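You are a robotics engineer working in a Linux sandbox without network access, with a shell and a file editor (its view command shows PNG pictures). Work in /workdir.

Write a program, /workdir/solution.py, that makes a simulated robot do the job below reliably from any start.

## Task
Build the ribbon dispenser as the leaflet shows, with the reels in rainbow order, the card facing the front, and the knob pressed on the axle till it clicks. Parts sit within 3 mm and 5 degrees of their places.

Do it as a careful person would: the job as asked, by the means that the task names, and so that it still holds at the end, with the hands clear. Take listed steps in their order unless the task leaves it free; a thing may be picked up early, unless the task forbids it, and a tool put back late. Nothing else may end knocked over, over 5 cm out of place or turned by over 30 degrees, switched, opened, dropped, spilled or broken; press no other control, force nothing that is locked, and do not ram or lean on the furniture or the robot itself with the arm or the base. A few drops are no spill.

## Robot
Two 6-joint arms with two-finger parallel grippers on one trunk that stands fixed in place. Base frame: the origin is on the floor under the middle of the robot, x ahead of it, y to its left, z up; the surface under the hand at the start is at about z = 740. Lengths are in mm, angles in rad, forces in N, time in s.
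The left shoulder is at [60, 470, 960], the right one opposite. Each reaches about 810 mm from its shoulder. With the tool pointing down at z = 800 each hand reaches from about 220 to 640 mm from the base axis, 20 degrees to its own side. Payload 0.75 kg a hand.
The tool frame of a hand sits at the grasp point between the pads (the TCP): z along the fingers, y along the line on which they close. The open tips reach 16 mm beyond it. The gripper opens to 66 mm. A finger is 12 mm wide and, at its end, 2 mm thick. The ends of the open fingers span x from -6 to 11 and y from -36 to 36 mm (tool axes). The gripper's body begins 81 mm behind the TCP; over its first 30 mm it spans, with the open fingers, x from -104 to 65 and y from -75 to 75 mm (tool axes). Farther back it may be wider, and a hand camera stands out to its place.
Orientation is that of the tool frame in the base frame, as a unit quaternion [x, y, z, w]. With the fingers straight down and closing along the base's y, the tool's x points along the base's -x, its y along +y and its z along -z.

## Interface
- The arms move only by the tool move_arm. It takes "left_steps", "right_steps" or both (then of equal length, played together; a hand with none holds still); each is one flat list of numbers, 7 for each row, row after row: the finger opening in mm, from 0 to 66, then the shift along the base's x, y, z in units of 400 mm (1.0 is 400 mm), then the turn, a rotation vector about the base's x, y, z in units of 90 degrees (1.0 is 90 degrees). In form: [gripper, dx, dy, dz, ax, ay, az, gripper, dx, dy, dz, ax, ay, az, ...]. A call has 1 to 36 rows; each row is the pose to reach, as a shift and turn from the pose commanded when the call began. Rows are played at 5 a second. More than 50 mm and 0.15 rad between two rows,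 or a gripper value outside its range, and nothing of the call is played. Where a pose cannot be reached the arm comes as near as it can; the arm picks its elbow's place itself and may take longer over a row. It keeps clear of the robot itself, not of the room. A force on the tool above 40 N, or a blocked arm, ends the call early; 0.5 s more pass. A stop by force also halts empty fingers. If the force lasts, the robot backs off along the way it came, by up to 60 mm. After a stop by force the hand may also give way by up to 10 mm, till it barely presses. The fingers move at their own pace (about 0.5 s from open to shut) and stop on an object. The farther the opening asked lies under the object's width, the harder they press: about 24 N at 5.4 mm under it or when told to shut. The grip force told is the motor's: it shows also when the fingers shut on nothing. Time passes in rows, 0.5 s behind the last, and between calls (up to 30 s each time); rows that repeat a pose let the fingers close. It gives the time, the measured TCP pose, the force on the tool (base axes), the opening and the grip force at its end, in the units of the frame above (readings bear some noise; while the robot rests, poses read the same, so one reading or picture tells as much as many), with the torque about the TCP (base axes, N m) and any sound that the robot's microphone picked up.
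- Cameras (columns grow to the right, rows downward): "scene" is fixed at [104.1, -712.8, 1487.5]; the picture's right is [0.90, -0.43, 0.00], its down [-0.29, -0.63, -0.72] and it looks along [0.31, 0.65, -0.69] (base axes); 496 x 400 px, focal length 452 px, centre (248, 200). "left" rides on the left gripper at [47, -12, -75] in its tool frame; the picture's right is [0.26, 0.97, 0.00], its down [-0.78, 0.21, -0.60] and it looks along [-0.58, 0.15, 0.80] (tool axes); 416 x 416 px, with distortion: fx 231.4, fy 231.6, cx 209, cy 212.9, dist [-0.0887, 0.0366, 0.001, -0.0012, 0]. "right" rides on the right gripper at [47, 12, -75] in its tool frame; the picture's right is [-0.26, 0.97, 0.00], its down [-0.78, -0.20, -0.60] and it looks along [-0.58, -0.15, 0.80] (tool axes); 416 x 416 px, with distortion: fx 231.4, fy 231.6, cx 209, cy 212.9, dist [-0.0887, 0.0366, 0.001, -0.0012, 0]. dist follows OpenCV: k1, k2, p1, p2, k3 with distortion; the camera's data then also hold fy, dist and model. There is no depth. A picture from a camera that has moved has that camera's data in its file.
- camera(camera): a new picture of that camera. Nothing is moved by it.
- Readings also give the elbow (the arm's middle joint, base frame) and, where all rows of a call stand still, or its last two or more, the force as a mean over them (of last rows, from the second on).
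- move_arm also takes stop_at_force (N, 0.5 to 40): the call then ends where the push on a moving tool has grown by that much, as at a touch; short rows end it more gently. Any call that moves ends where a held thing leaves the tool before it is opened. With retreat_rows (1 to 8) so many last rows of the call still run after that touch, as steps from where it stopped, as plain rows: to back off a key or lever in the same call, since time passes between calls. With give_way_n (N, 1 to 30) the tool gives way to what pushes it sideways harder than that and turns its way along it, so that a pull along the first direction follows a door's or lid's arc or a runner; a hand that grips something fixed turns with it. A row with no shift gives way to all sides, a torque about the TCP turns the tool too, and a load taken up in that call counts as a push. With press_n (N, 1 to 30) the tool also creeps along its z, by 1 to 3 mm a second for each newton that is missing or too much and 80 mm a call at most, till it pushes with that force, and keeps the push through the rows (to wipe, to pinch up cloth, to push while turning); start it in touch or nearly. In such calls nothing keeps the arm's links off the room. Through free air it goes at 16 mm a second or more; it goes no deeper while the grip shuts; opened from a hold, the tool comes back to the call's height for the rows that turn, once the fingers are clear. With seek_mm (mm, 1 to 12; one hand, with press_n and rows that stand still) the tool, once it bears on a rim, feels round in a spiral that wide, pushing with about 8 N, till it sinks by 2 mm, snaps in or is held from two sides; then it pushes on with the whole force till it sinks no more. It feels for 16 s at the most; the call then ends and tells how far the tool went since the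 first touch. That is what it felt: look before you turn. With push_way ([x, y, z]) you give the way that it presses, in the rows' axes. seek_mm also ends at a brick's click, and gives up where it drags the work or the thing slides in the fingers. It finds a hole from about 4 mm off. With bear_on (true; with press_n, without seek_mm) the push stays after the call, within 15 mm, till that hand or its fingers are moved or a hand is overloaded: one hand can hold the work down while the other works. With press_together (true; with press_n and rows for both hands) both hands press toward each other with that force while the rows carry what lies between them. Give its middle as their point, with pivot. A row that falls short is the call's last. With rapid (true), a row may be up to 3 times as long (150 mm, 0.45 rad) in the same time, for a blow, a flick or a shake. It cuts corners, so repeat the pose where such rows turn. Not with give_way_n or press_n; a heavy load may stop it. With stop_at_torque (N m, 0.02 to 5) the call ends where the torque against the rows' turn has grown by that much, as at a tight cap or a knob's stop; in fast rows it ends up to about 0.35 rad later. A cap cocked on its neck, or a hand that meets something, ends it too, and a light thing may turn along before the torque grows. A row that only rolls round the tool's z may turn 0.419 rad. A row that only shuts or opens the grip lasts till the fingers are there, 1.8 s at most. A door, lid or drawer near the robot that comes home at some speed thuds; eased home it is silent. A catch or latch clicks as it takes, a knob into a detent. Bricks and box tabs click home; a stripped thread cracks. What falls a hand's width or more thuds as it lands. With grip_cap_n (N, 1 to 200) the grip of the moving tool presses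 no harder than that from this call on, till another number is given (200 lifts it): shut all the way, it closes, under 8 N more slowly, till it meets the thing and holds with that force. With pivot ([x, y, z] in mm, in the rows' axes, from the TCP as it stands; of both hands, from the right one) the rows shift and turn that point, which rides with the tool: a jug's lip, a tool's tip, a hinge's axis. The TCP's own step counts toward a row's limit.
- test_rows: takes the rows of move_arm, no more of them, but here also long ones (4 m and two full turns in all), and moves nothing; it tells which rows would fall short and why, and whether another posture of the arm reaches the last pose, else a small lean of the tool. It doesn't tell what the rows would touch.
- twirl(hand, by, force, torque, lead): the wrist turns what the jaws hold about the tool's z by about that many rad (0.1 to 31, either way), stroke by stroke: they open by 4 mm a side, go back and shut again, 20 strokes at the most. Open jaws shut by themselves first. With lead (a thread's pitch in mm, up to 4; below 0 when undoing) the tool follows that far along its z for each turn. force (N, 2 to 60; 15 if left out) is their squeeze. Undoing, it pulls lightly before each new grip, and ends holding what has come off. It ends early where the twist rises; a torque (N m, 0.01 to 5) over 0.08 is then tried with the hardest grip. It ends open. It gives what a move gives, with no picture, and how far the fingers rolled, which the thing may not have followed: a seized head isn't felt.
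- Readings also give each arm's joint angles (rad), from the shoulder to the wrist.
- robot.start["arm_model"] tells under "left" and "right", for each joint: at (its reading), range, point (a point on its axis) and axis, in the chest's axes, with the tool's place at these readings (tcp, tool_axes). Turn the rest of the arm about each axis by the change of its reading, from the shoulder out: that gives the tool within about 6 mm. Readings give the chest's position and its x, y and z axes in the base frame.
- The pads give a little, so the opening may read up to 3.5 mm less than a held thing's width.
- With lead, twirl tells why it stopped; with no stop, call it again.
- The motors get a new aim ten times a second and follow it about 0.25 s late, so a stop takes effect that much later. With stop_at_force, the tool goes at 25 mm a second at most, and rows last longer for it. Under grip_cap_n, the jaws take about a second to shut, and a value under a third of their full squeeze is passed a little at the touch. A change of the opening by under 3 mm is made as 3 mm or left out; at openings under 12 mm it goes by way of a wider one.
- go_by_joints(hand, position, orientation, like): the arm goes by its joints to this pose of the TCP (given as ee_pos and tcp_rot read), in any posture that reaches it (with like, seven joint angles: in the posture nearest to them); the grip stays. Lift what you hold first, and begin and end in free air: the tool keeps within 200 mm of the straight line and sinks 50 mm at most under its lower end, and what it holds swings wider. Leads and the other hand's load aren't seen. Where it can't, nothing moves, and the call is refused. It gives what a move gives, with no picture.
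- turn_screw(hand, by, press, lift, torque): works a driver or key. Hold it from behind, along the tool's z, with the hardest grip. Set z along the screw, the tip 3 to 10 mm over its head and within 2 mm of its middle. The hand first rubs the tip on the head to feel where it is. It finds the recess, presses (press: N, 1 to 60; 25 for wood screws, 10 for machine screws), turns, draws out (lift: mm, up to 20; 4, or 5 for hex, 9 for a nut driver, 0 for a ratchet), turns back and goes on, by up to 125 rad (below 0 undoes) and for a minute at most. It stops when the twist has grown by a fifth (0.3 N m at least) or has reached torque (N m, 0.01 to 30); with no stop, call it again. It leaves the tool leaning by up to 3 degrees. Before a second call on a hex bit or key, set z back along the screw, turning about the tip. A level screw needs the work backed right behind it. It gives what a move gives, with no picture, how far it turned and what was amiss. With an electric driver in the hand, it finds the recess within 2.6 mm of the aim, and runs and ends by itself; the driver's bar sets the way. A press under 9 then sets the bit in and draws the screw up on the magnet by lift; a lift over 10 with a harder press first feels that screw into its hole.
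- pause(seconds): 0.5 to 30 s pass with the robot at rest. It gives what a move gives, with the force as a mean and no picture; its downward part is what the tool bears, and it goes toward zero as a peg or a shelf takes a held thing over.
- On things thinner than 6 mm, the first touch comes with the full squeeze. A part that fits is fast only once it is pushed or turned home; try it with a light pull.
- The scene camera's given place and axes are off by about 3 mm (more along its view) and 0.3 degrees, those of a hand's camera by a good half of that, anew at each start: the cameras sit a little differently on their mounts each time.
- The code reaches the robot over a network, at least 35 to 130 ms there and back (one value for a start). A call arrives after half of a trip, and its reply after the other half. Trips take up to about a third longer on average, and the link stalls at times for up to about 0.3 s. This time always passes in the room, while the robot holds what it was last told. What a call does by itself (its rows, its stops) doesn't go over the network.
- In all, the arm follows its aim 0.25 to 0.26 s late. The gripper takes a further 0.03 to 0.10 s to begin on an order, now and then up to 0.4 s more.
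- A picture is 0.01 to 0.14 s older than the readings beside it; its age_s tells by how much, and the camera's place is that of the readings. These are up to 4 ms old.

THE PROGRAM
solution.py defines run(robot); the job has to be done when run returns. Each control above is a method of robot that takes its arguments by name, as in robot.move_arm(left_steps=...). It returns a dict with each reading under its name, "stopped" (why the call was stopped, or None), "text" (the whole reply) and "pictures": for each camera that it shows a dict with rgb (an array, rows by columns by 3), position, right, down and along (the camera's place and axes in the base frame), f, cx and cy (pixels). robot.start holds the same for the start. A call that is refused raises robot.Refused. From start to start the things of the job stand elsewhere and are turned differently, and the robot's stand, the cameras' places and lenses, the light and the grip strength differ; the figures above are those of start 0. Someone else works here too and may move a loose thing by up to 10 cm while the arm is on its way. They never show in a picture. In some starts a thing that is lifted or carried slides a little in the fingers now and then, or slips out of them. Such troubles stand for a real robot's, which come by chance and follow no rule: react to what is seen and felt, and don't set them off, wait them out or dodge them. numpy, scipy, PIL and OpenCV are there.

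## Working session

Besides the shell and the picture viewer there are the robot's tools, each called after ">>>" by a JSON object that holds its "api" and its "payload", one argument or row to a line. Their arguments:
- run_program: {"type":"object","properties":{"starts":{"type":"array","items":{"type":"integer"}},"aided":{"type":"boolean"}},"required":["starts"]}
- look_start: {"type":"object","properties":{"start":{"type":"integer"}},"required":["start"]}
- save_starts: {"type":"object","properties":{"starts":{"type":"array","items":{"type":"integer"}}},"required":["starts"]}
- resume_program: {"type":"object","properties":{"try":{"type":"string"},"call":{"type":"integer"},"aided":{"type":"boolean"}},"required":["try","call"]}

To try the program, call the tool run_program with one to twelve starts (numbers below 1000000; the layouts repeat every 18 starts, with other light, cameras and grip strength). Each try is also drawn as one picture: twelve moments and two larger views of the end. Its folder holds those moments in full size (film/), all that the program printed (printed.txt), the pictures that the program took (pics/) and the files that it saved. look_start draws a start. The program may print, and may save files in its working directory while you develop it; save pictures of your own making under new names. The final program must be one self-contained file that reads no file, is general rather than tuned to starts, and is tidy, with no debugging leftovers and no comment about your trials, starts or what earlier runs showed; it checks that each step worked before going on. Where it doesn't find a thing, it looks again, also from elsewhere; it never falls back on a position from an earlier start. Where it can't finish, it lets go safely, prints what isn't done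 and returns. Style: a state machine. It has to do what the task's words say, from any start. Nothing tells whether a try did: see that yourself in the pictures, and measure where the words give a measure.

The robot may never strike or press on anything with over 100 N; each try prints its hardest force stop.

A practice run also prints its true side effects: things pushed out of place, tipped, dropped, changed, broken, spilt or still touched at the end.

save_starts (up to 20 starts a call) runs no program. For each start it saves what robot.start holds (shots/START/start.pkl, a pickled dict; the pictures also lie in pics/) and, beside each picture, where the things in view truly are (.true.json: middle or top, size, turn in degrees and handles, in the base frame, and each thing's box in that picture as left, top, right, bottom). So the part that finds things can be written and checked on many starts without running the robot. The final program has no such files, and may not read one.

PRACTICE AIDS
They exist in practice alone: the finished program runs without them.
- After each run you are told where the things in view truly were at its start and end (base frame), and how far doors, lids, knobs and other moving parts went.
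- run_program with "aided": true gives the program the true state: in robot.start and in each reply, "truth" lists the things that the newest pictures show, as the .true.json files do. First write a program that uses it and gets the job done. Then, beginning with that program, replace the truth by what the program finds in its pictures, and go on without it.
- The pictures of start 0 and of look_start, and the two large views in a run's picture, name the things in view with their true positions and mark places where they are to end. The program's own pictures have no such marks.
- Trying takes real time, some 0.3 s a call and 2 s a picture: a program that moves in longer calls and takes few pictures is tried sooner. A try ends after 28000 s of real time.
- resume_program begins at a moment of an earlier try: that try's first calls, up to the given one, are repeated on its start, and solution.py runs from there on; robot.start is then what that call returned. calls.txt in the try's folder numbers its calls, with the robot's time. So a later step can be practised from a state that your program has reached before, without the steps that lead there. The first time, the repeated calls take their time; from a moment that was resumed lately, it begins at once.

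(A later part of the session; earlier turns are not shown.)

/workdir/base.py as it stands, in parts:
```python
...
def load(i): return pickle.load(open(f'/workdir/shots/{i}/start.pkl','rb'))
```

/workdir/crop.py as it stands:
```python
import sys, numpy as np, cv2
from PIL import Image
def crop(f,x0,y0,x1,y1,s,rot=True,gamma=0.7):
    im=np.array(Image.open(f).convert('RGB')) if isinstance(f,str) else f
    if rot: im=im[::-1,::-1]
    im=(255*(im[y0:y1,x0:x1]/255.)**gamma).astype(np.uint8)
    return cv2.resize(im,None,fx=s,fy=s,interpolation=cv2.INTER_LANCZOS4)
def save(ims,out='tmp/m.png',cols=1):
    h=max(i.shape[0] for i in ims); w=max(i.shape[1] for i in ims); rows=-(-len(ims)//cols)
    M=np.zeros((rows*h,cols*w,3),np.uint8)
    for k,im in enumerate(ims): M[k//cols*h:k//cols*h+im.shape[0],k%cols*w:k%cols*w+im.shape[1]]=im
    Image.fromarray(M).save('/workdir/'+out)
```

```bash
cd /workdir; python3 - <<'E'
import pickle
from crop import *
L=pickle.load(open('runs/008_start17/log.pkl','rb'))
H=[l for l in L if l[0]=='hand']
print(len(L),[(l[3]['left_grip_width'],l[3]['right_grip_width'],l[3]['left_finger_force']) for l in H])
save([crop(H[k][2]['pictures']['left']['rgb'],50,170,370,400,2,gamma=.5) for k in (0,2,3,4,5,6,7,8,9)],cols=3)
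save([crop(l[2]['pictures'][l[1]]['rgb'],58,190,358,410,1,gamma=.8) for l in L if l[0]=='mat'],'tmp/m2.png',cols=7)
E
```

```text
86 [(65.9, 65.9, 0.1), (65.9, 65.9, 0.1), (65.9, 65.9, 0.1), (65.9, 65.9, 0.1), (65.9, 65.9, 0.1), (65.9, 65.9, 0.1), (65.9, 65.9, 0.1), (65.9, 65.9, 0.1), (65.9, 65.9, 0.1), (0.0, 0.0, 24.0), (1.9, 1.9, 0.0), (8.1, 8.1, 0.0), (20.0, 20.0, 0.0), (30.0, 30.0, 0.0), (45.9, 45.9, 0.0)]
```

View /workdir/tmp/m.png

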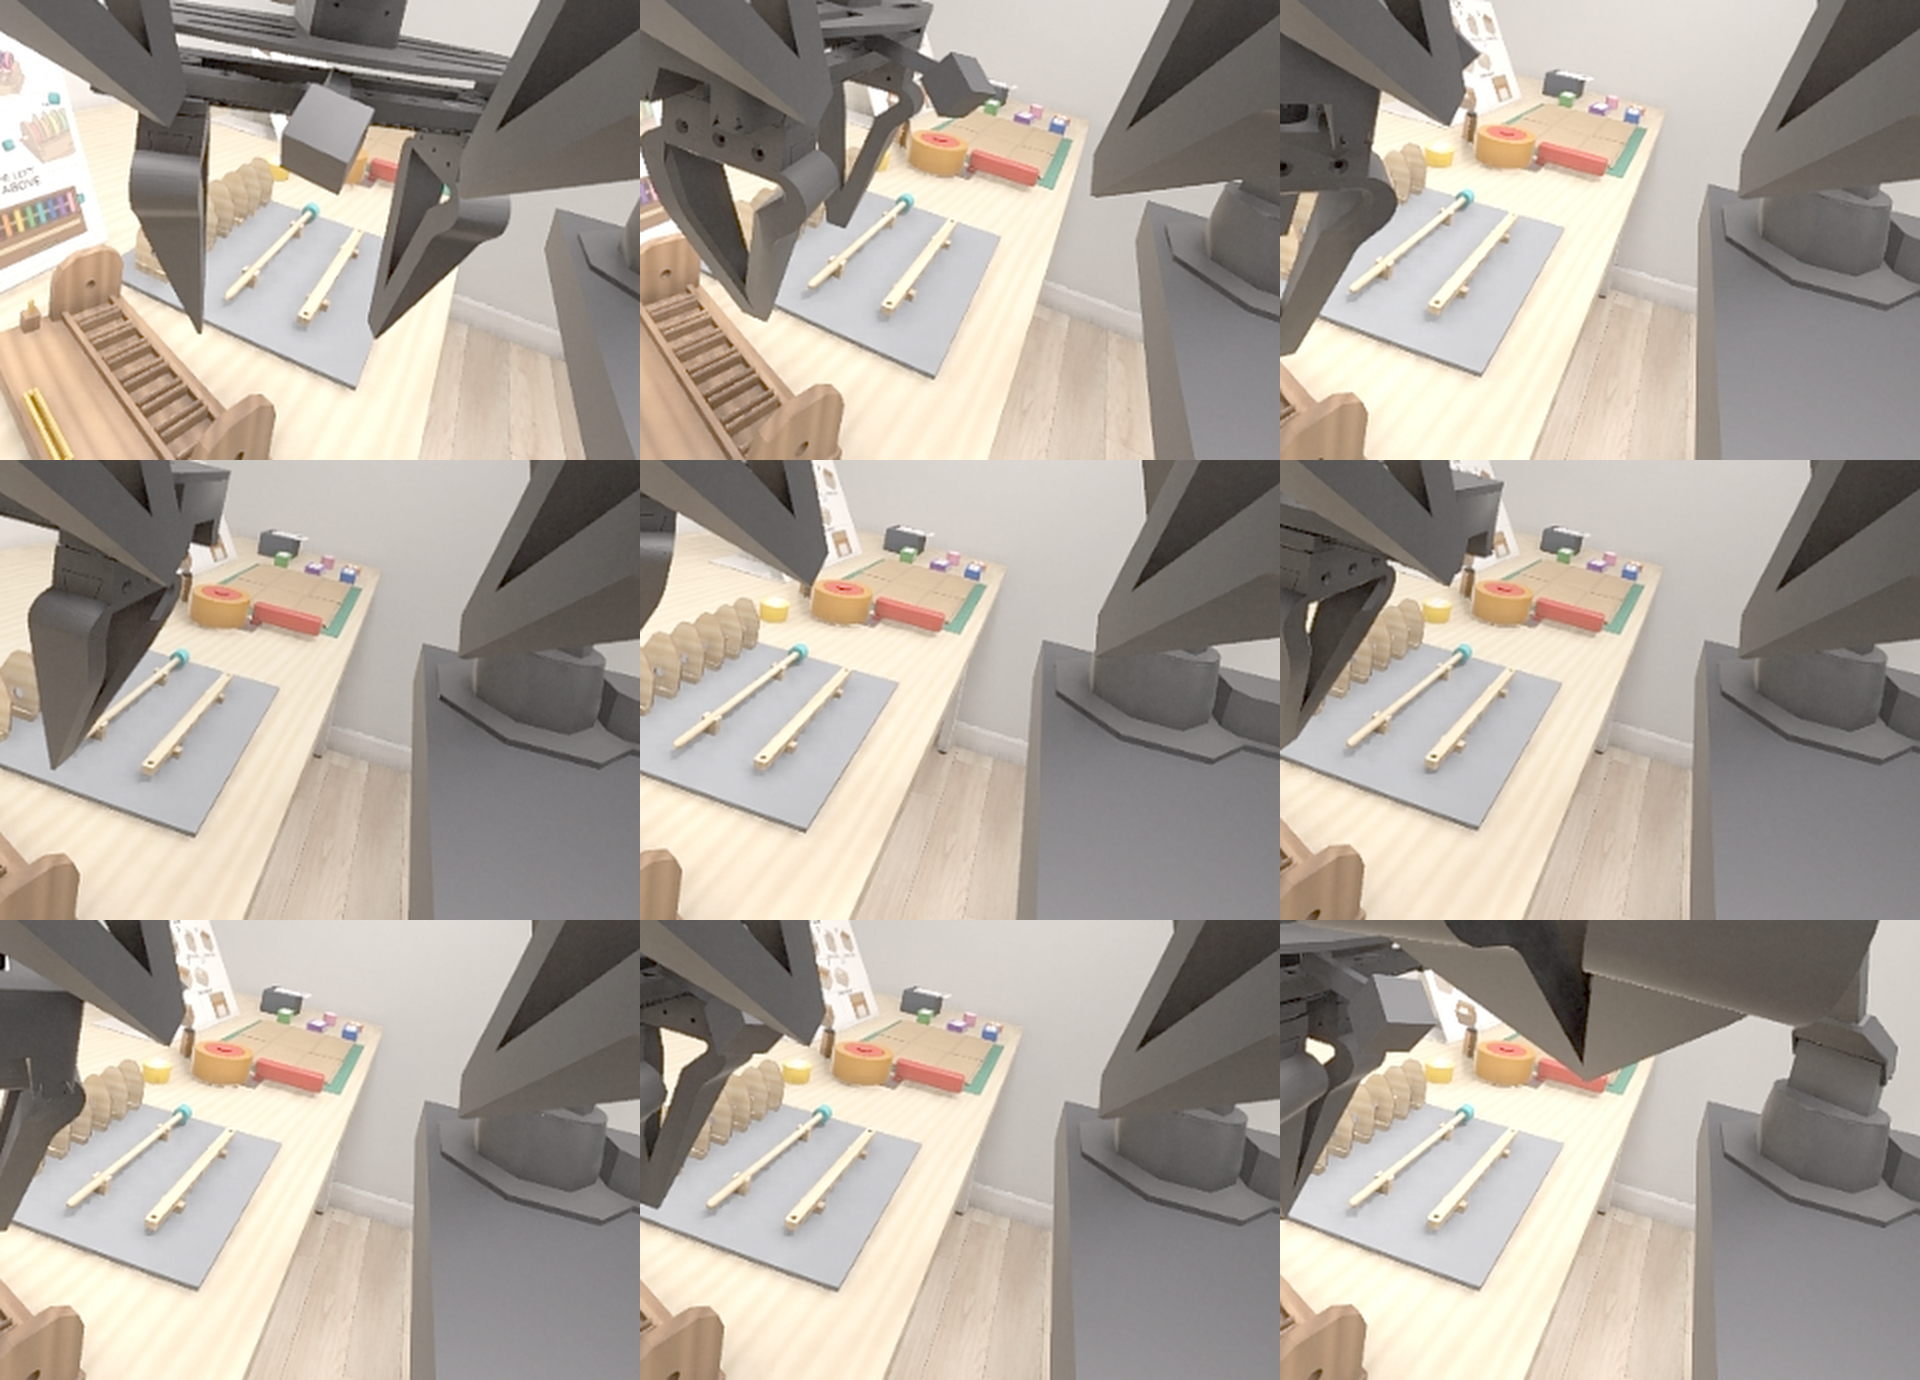

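View /workdir/tmp/m2.png

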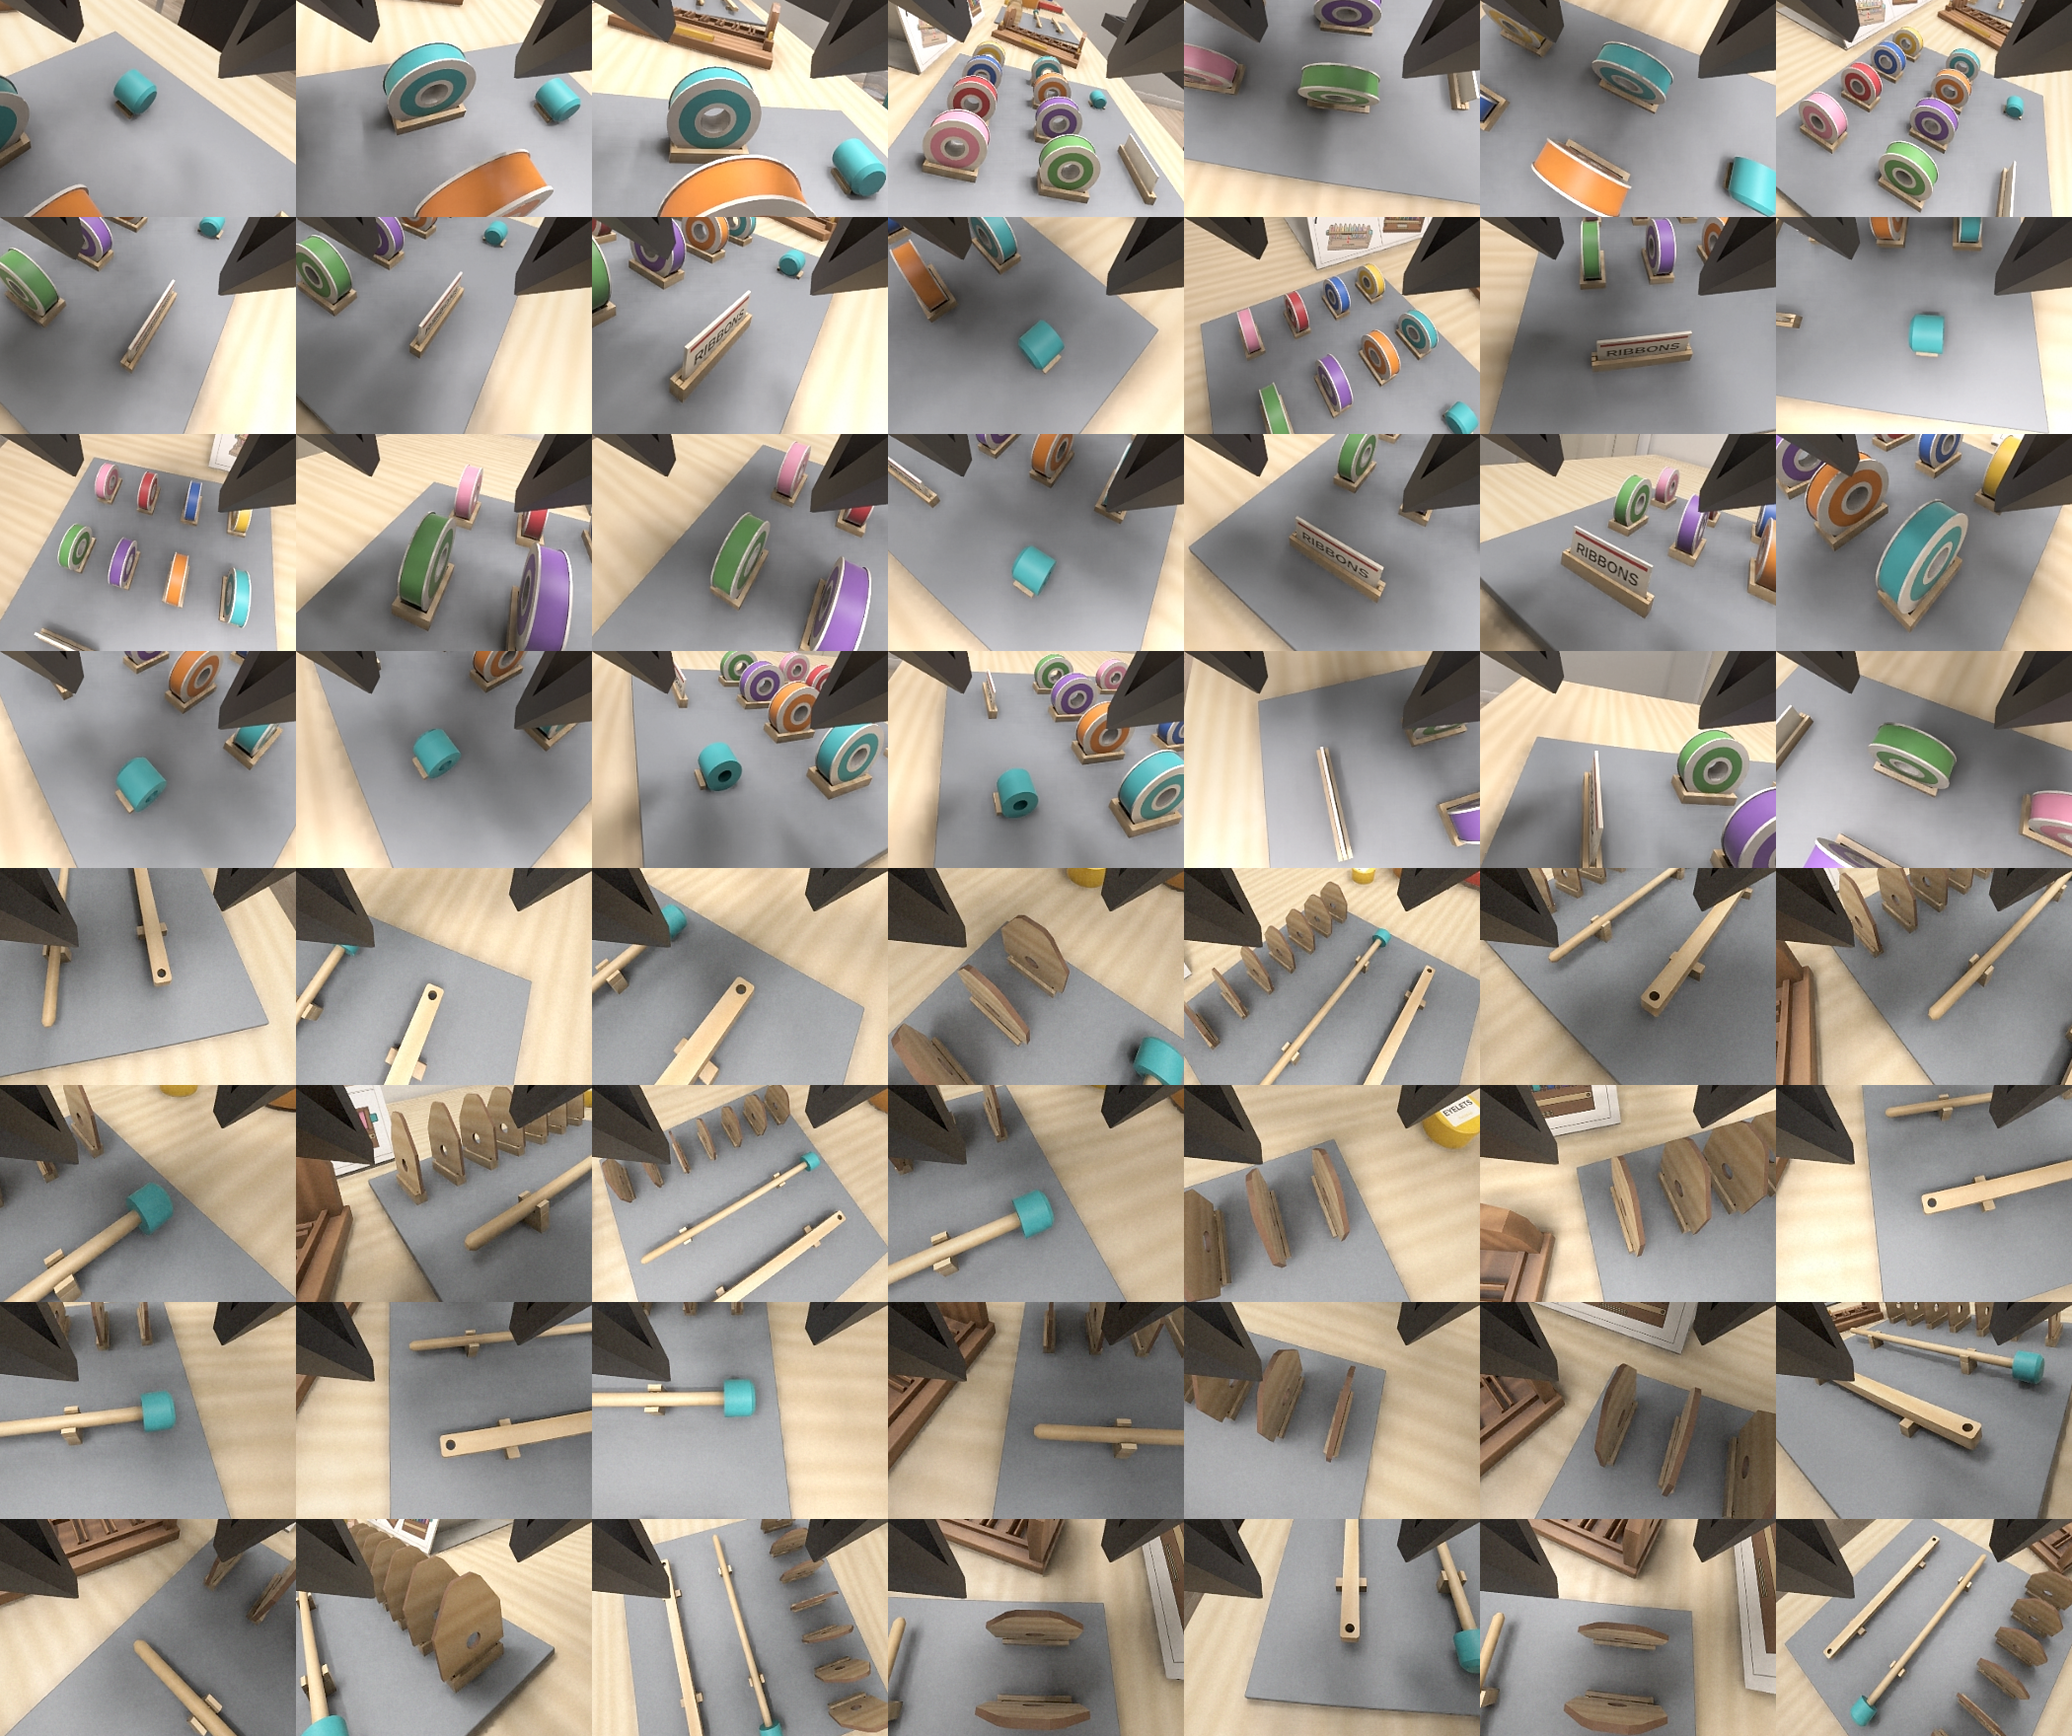

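```bash
cd /workdir; python3 - <<'E'
import pickle
from crop import *
L=pickle.load(open('runs/008_start17/log.pkl','rb'))
H=[l for l in L if l[0]=='hand']; S=[l for l in L if l[0]=='self']
save([crop(H[k][2]['pictures']['left']['rgb'],0,0,416,260,2,gamma=.45) for k in (8,14,13,11)],cols=2)
print(H[0][3]['text'][-700:])
print(H[3][3]['text'][-300:])
E
```

```text
4, 7.37, -1.4]
left_ft_torque: [0.21, 0.12, -0.19]
left_grip_width: 65.9
left_finger_force: 0.1
left_joint angles: [0.909, 0.141, 0.0, 1.677, 0.6, 0.593, -0.778]
left_elbow: [121.9, 390.0, 1249.0]
right_ee_pos: [302.5, -400.3, 1048.9]
right_tcp_rot: [0.001, 1.0, 0.004, -0.005]
right_wrist_force: [7.0, 2.4, 0.4]
right_mean force: [6.94, 1.58, 1.25]
right_ft_torque: [0.08, -0.15, 0.03]
right_grip_width: 65.9
right_finger_force: 0.0
right_joint angles: [0.271, -0.346, 0.0, 1.963, 0.01, 1.532, 0.272]
right_elbow: [16.0, -482.0, 1262.0]
left joints allow a turn about the tool's z of: [2.269, -3.84]
chest position: [-0.1, -0.2, 959.9]
chest axes: [[1.0, 0.0, 0.0], [0.0, 1.0, 0.0], [0.0, 0.0, 1.0]]
dth: 65.9
right_finger_force: 0.0
right_joint angles: [0.271, -0.346, 0.0, 1.963, 0.01, 1.532, 0.272]
right_elbow: [16.0, -482.0, 1262.0]
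left joints allow a turn about the tool's z of: [2.269, -3.84]
chest position: [-0.1, -0.2, 959.9]
chest axes: [[1.0, 0.0, 0.0], [0.0, 1.0, 0.0], [0.0, 0.0, 1.0]]
```

View /workdir/tmp/m.png

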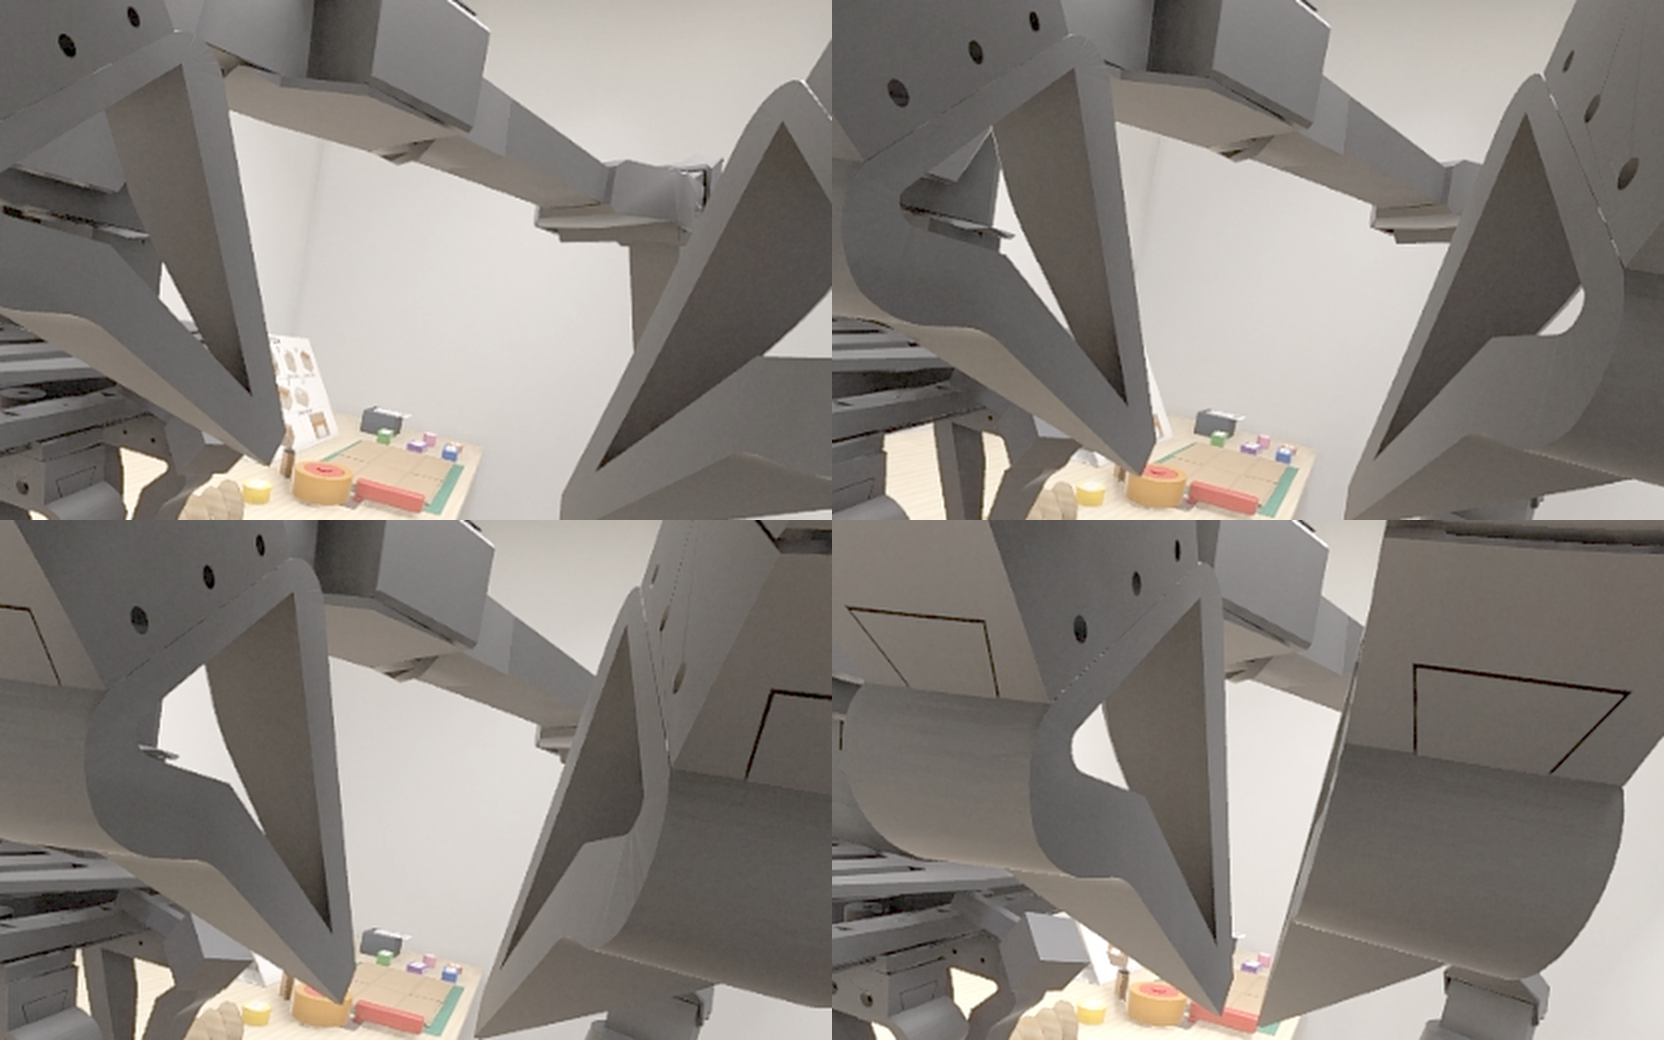

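```bash
cd /workdir && ls && cat xlib.py && cat models.py
```

```text
ba0.py
ba1.py
ba2.py
base.py
crop.py
dry.py
e1.py
e2.py
e3.py
e4.py
e5.py
e6.py
models.py
mont.py
pics
runs
sheet.py
shots
solution.py
start0
t1.py
t2.py
t3.py
tmp
vis.py
xlib.py
import pickle, json, os, time, numpy as np, cv2
from scipy.spatial.transform import Rotation as Rot
def unit(v):
    v=np.asarray(v,float); return v/np.linalg.norm(v)
def rv(v): return Rot.from_rotvec(v).as_matrix()
def logR(R): return Rot.from_matrix(R).as_rotvec()
def T_of(R,p):
    T=np.eye(4); T[:3,:3]=R; T[:3,3]=p; return T
inv=np.linalg.inv
def cam_T(pic):
    R=np.array([pic['right'],pic['down'],pic['along']],float).T
    u,_,vt=np.linalg.svd(R)
    return T_of(u@vt,pic['position'])
DOWN=np.diag([-1.,1,-1])
class Arm:
    def __init__(s,robot,name):
        s.r=robot; s.n=name; s.last=robot.start
        s.cmd=s.read(); s.grip=66.
        s.X=inv(s.read())@cam_T(robot.start['pictures'][name]) if name in robot.start.get('pictures',{}) else None
    def read(s):
        return T_of(Rot.from_quat(s.last[s.n+'_tcp_rot']).as_matrix(),s.last[s.n+'_ee_pos'])
    def rows(s,T,grip=None,step=35.,astep=0.13,hold=1):
        g=s.grip if grip is None else grip
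        d=T[:3,3]-s.cmd[:3,3]; w=logR(T[:3,:3]@s.cmd[:3,:3].T)
        n=int(max(1,np.ceil(np.linalg.norm(d)/step),np.ceil(np.linalg.norm(w)/astep)))
        rows=[]
        for k in list(range(1,n+1))+[n]*hold:
            rows+= [g]+list(d*k/n/400)+list(w*k/n/(np.pi/2))
        return [float(x) for x in rows]
    def go(s,T,grip=None,step=35.,astep=0.13,hold=1,**kw):
        rows=s.rows(T,grip,step,astep,hold)
        s.last=s.r.move_arm(**{s.n+'_steps':rows},**kw)
        s.cmd=T.copy()
        if grip is not None: s.grip=grip
        e=inv(T)@s.read()
        print(s.n,'cmd',np.round(T[:3,3],1),'err',np.round(s.read()[:3,3]-T[:3,3],1),np.round(np.degrees(logR(s.read()[:3,:3]@T[:3,:3].T)),1),'F',s.last[s.n+'_wrist_force'],'stop',s.last['stopped'],'t',s.last['t'],list(s.last.get('pictures',{})))
        return s.last
    def look_from(s,pos,target,up):
        z=unit(np.array(target,float)-pos); y=unit(np.array(up,float)-z*np.dot(up,z)); x=np.cross(y,z)
        return T_of(np.array([x,y,z]).T,pos)@inv(s.X)
LOG=[]
def shot(arm,tag=''):
    r=arm.r.camera(camera=arm.n); LOG.append((tag,arm.n,r,arm.last,arm.cmd.copy())); return r
def dump(name='log.pkl'):
    pickle.dump(LOG,open(name,'wb'))
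UP,FORE,HAND,BEND=305.9,300.0,199.7,0.1974
LIM=np.array([[-3.05433,3.05433],[-1.81514,1.22173],[0.03491,3.10669],[-3.05433,3.05433],[-1.8326,2.19911],[-3.05433,3.05433]])
def Rx(a): return rv([a,0,0])
def Ry(a): return rv([0,a,0])
def Rz(a): return rv([0,0,a])
def ik(side,T):
    "side +1 left, -1 right; joints in a mirror-free convention: yaw, shoulder, elbow, roll, pitch, roll"
    w=T[:3,3]-HAND*T[:3,2]-np.array([60,470*side,960.])
    yaw=np.arctan2(w[1],w[0]); r=np.hypot(w[0],w[1]); d=np.linalg.norm(w)
    if d>=UP+FORE: return None
    a=np.arccos((UP**2+d*d-FORE**2)/(2*UP*d)); b=np.arccos((FORE**2+d*d-UP**2)/(2*FORE*d))
    e=np.arctan2(r,w[2]); q2=e-a-BEND; q4=e+b-q2
    F=Rz(yaw)@Ry(q2+q4-np.pi/2)
    M=F.T@T[:3,:3]@np.array([[0,0,-1],[0,1,0],[1,0,0.]])
    q6=np.arccos(np.clip(M[0,0],-1,1)); q5=np.arctan2(M[1,0],-M[2,0]); q7=np.arctan2(M[0,1],M[0,2])
    return np.array([yaw,q2,q4,q5,q6,q7]),d
def ok(side,T,dmax=595):
    r=ik(side,T)
    return r is not None and r[1]<dmax and np.all(r[0]>LIM[:,0]+.03) and np.all(r[0]<LIM[:,1]-.03)

def orient(yaw=0,tilt=0,lean=0):
    return Rz(np.radians(yaw))@Rx(np.radians(lean))@Ry(-np.radians(tilt))@DOWN
def aim(arm,target,R,dist,px=(209,110)):
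    d=unit([(px[0]-209)/231.4,(px[1]-212.9)/231.6,1])
    p=(arm.X@np.r_[d*dist,1])[:3]
    return T_of(R,np.array(target,float)-R@p)
def visit(arm,T,tag,zmin=850):
    side=1 if arm.n=='left' else -1
    if not ok(side,T) or T[2,3]<zmin:
        print('skip',tag,np.round(T[:3,3]),ik(side,T)); return
    arm.go(T,hold=2); shot(arm,tag)
TOOL=np.array([[0,0,1],[0,1,0],[-1,0,0.]])
def fk(side,q):
    A=Rz(q[0]); p=np.array([60,470*side,960.])+A@Ry(q[1]+BEND)@[0,0,UP]
    F=A@Ry(q[1]+q[2]-np.pi/2); p=p+F[:,0]*FORE
    H=F@Rx(q[3])@Ry(q[4])@Rx(q[5])
    return T_of(H@TOOL,p+H[:,0]*HAND)
def play(arm,poses,grip=None,**kw):
    g=arm.grip if grip is None else grip
    for k in range(0,len(poses),36):
        rows=[]
        for T in poses[k:k+36]:
            rows+=[g]+list((T[:3,3]-arm.cmd[:3,3])/400)+list(logR(T[:3,:3]@arm.cmd[:3,:3].T)/(np.pi/2))
        arm.last=arm.r.move_arm(**{arm.n+'_steps':[float(x) for x in rows]},**kw)
        arm.cmd=T.copy()
    arm.grip=g
    return arm.last
def jgo(arm,T,hold=2):
    side=1 if arm.n=='left' else -1
    a=ik(side,arm.cmd)[0]; b=ik(side,T)[0]
    n=1
    while True:
        P=[fk(side,a+(b-a)*k/n) for k in range(n+1)]
        if all(np.linalg.norm(A[:3,3]-B[:3,3])<40 and np.linalg.norm(logR(A[:3,:3]@B[:3,:3].T))<.14 for A,B in zip(P,P[1:])): break
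        n+=1
    return play(arm,P[1:]+[T]*hold)
def survey(arm,views,tag,zmin=845,xmax=1e9):
    side=1 if arm.n=='left' else -1
    for T in views:
        if not ok(side,T,590) or T[2,3]<zmin or T[0,3]>xmax or ik(side,T)[0][4]<.3: continue
        H=arm.cmd.copy(); H[2,3]=max(H[2,3],900)
        if ok(side,H): jgo(arm,H,0)
        H=T.copy(); H[2,3]=max(H[2,3],900)
        if ok(side,H): jgo(arm,H,0)
        jgo(arm,T); shot(arm,tag)
from vis import *
SP={'hb': 13.0, 'xi': 96.0, 'xo': 106.0, 'yc': 20.9, 'wy': 30.2, 'zs': 49.5, 'w2': 25.1, 'z2': 62.3, 'w3': 12.0, 'zt': 70.5, 'zh': 39.8, 'r1': 18.6, 'r2': 23.1, 'zr': 20.9, 'p': 25.1, 'ro': 3.4, 'zrt': 23.8, 'px': 100.3, 'py': -25.4, 'ps': 5.7, 'zp': 27.3, 'zpin': 40.5, 'sx': 31.4, 'sy': -47.6, 'sw': 4.1, 'zsl': 22.2,'rt':1.25,'zrs':22.3,'rh':4.8,'rp':2.5,'zp2':38,'rp2':1.2,'bx':108,'by':55,'si':1.5,'sxi':29,'zb':0}
def stand(P,**k):
    globals().update(P); S=[box(-bx,bx,-by,by,zb,hb)]; M=[]
    prof=[(yc-wy,hb),(yc+wy,hb),(yc+wy,zs),(yc+w2,z2),(yc+w3,zt),(yc-w3,zt),(yc-w2,z2),(yc-wy,zs)]
    for s in (-1,1):
        S.append(prism(prof,0,s*xi,s*xo)); S.append(box(-xi,xi,yc+s*r1,yc+s*r2,hb,zr)); S.append(box(s*px-ps,s*px+ps,py-ps,py+ps,hb,zp))
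        S.append(lathe((s*px,py),2,[(zp,rp),(zp2,rp),(zpin,rp2)],12))
        M+=[(ring(circle((yc,zh),rh,12),0,s*xi),[-s,0,0]),(ring(circle((yc,zh),rh,12),0,s*xo),[s,0,0])]
        for j in range(-3,4):
            x=j*p+s*ro; S.append(prism([(x-rt,hb),(x+rt,hb),(x+rt,zrs),(x,zrt),(x-rt,zrs)],1,yc-r1,yc+r1))
    S.append(box(-sx,sx,sy-sw,sy+sw,hb,zsl)); M.append((ring(rect(-sxi,sxi,sy-si,sy+si),2,zsl),[0,0,1]))
    return Model(S,M,**k)
```

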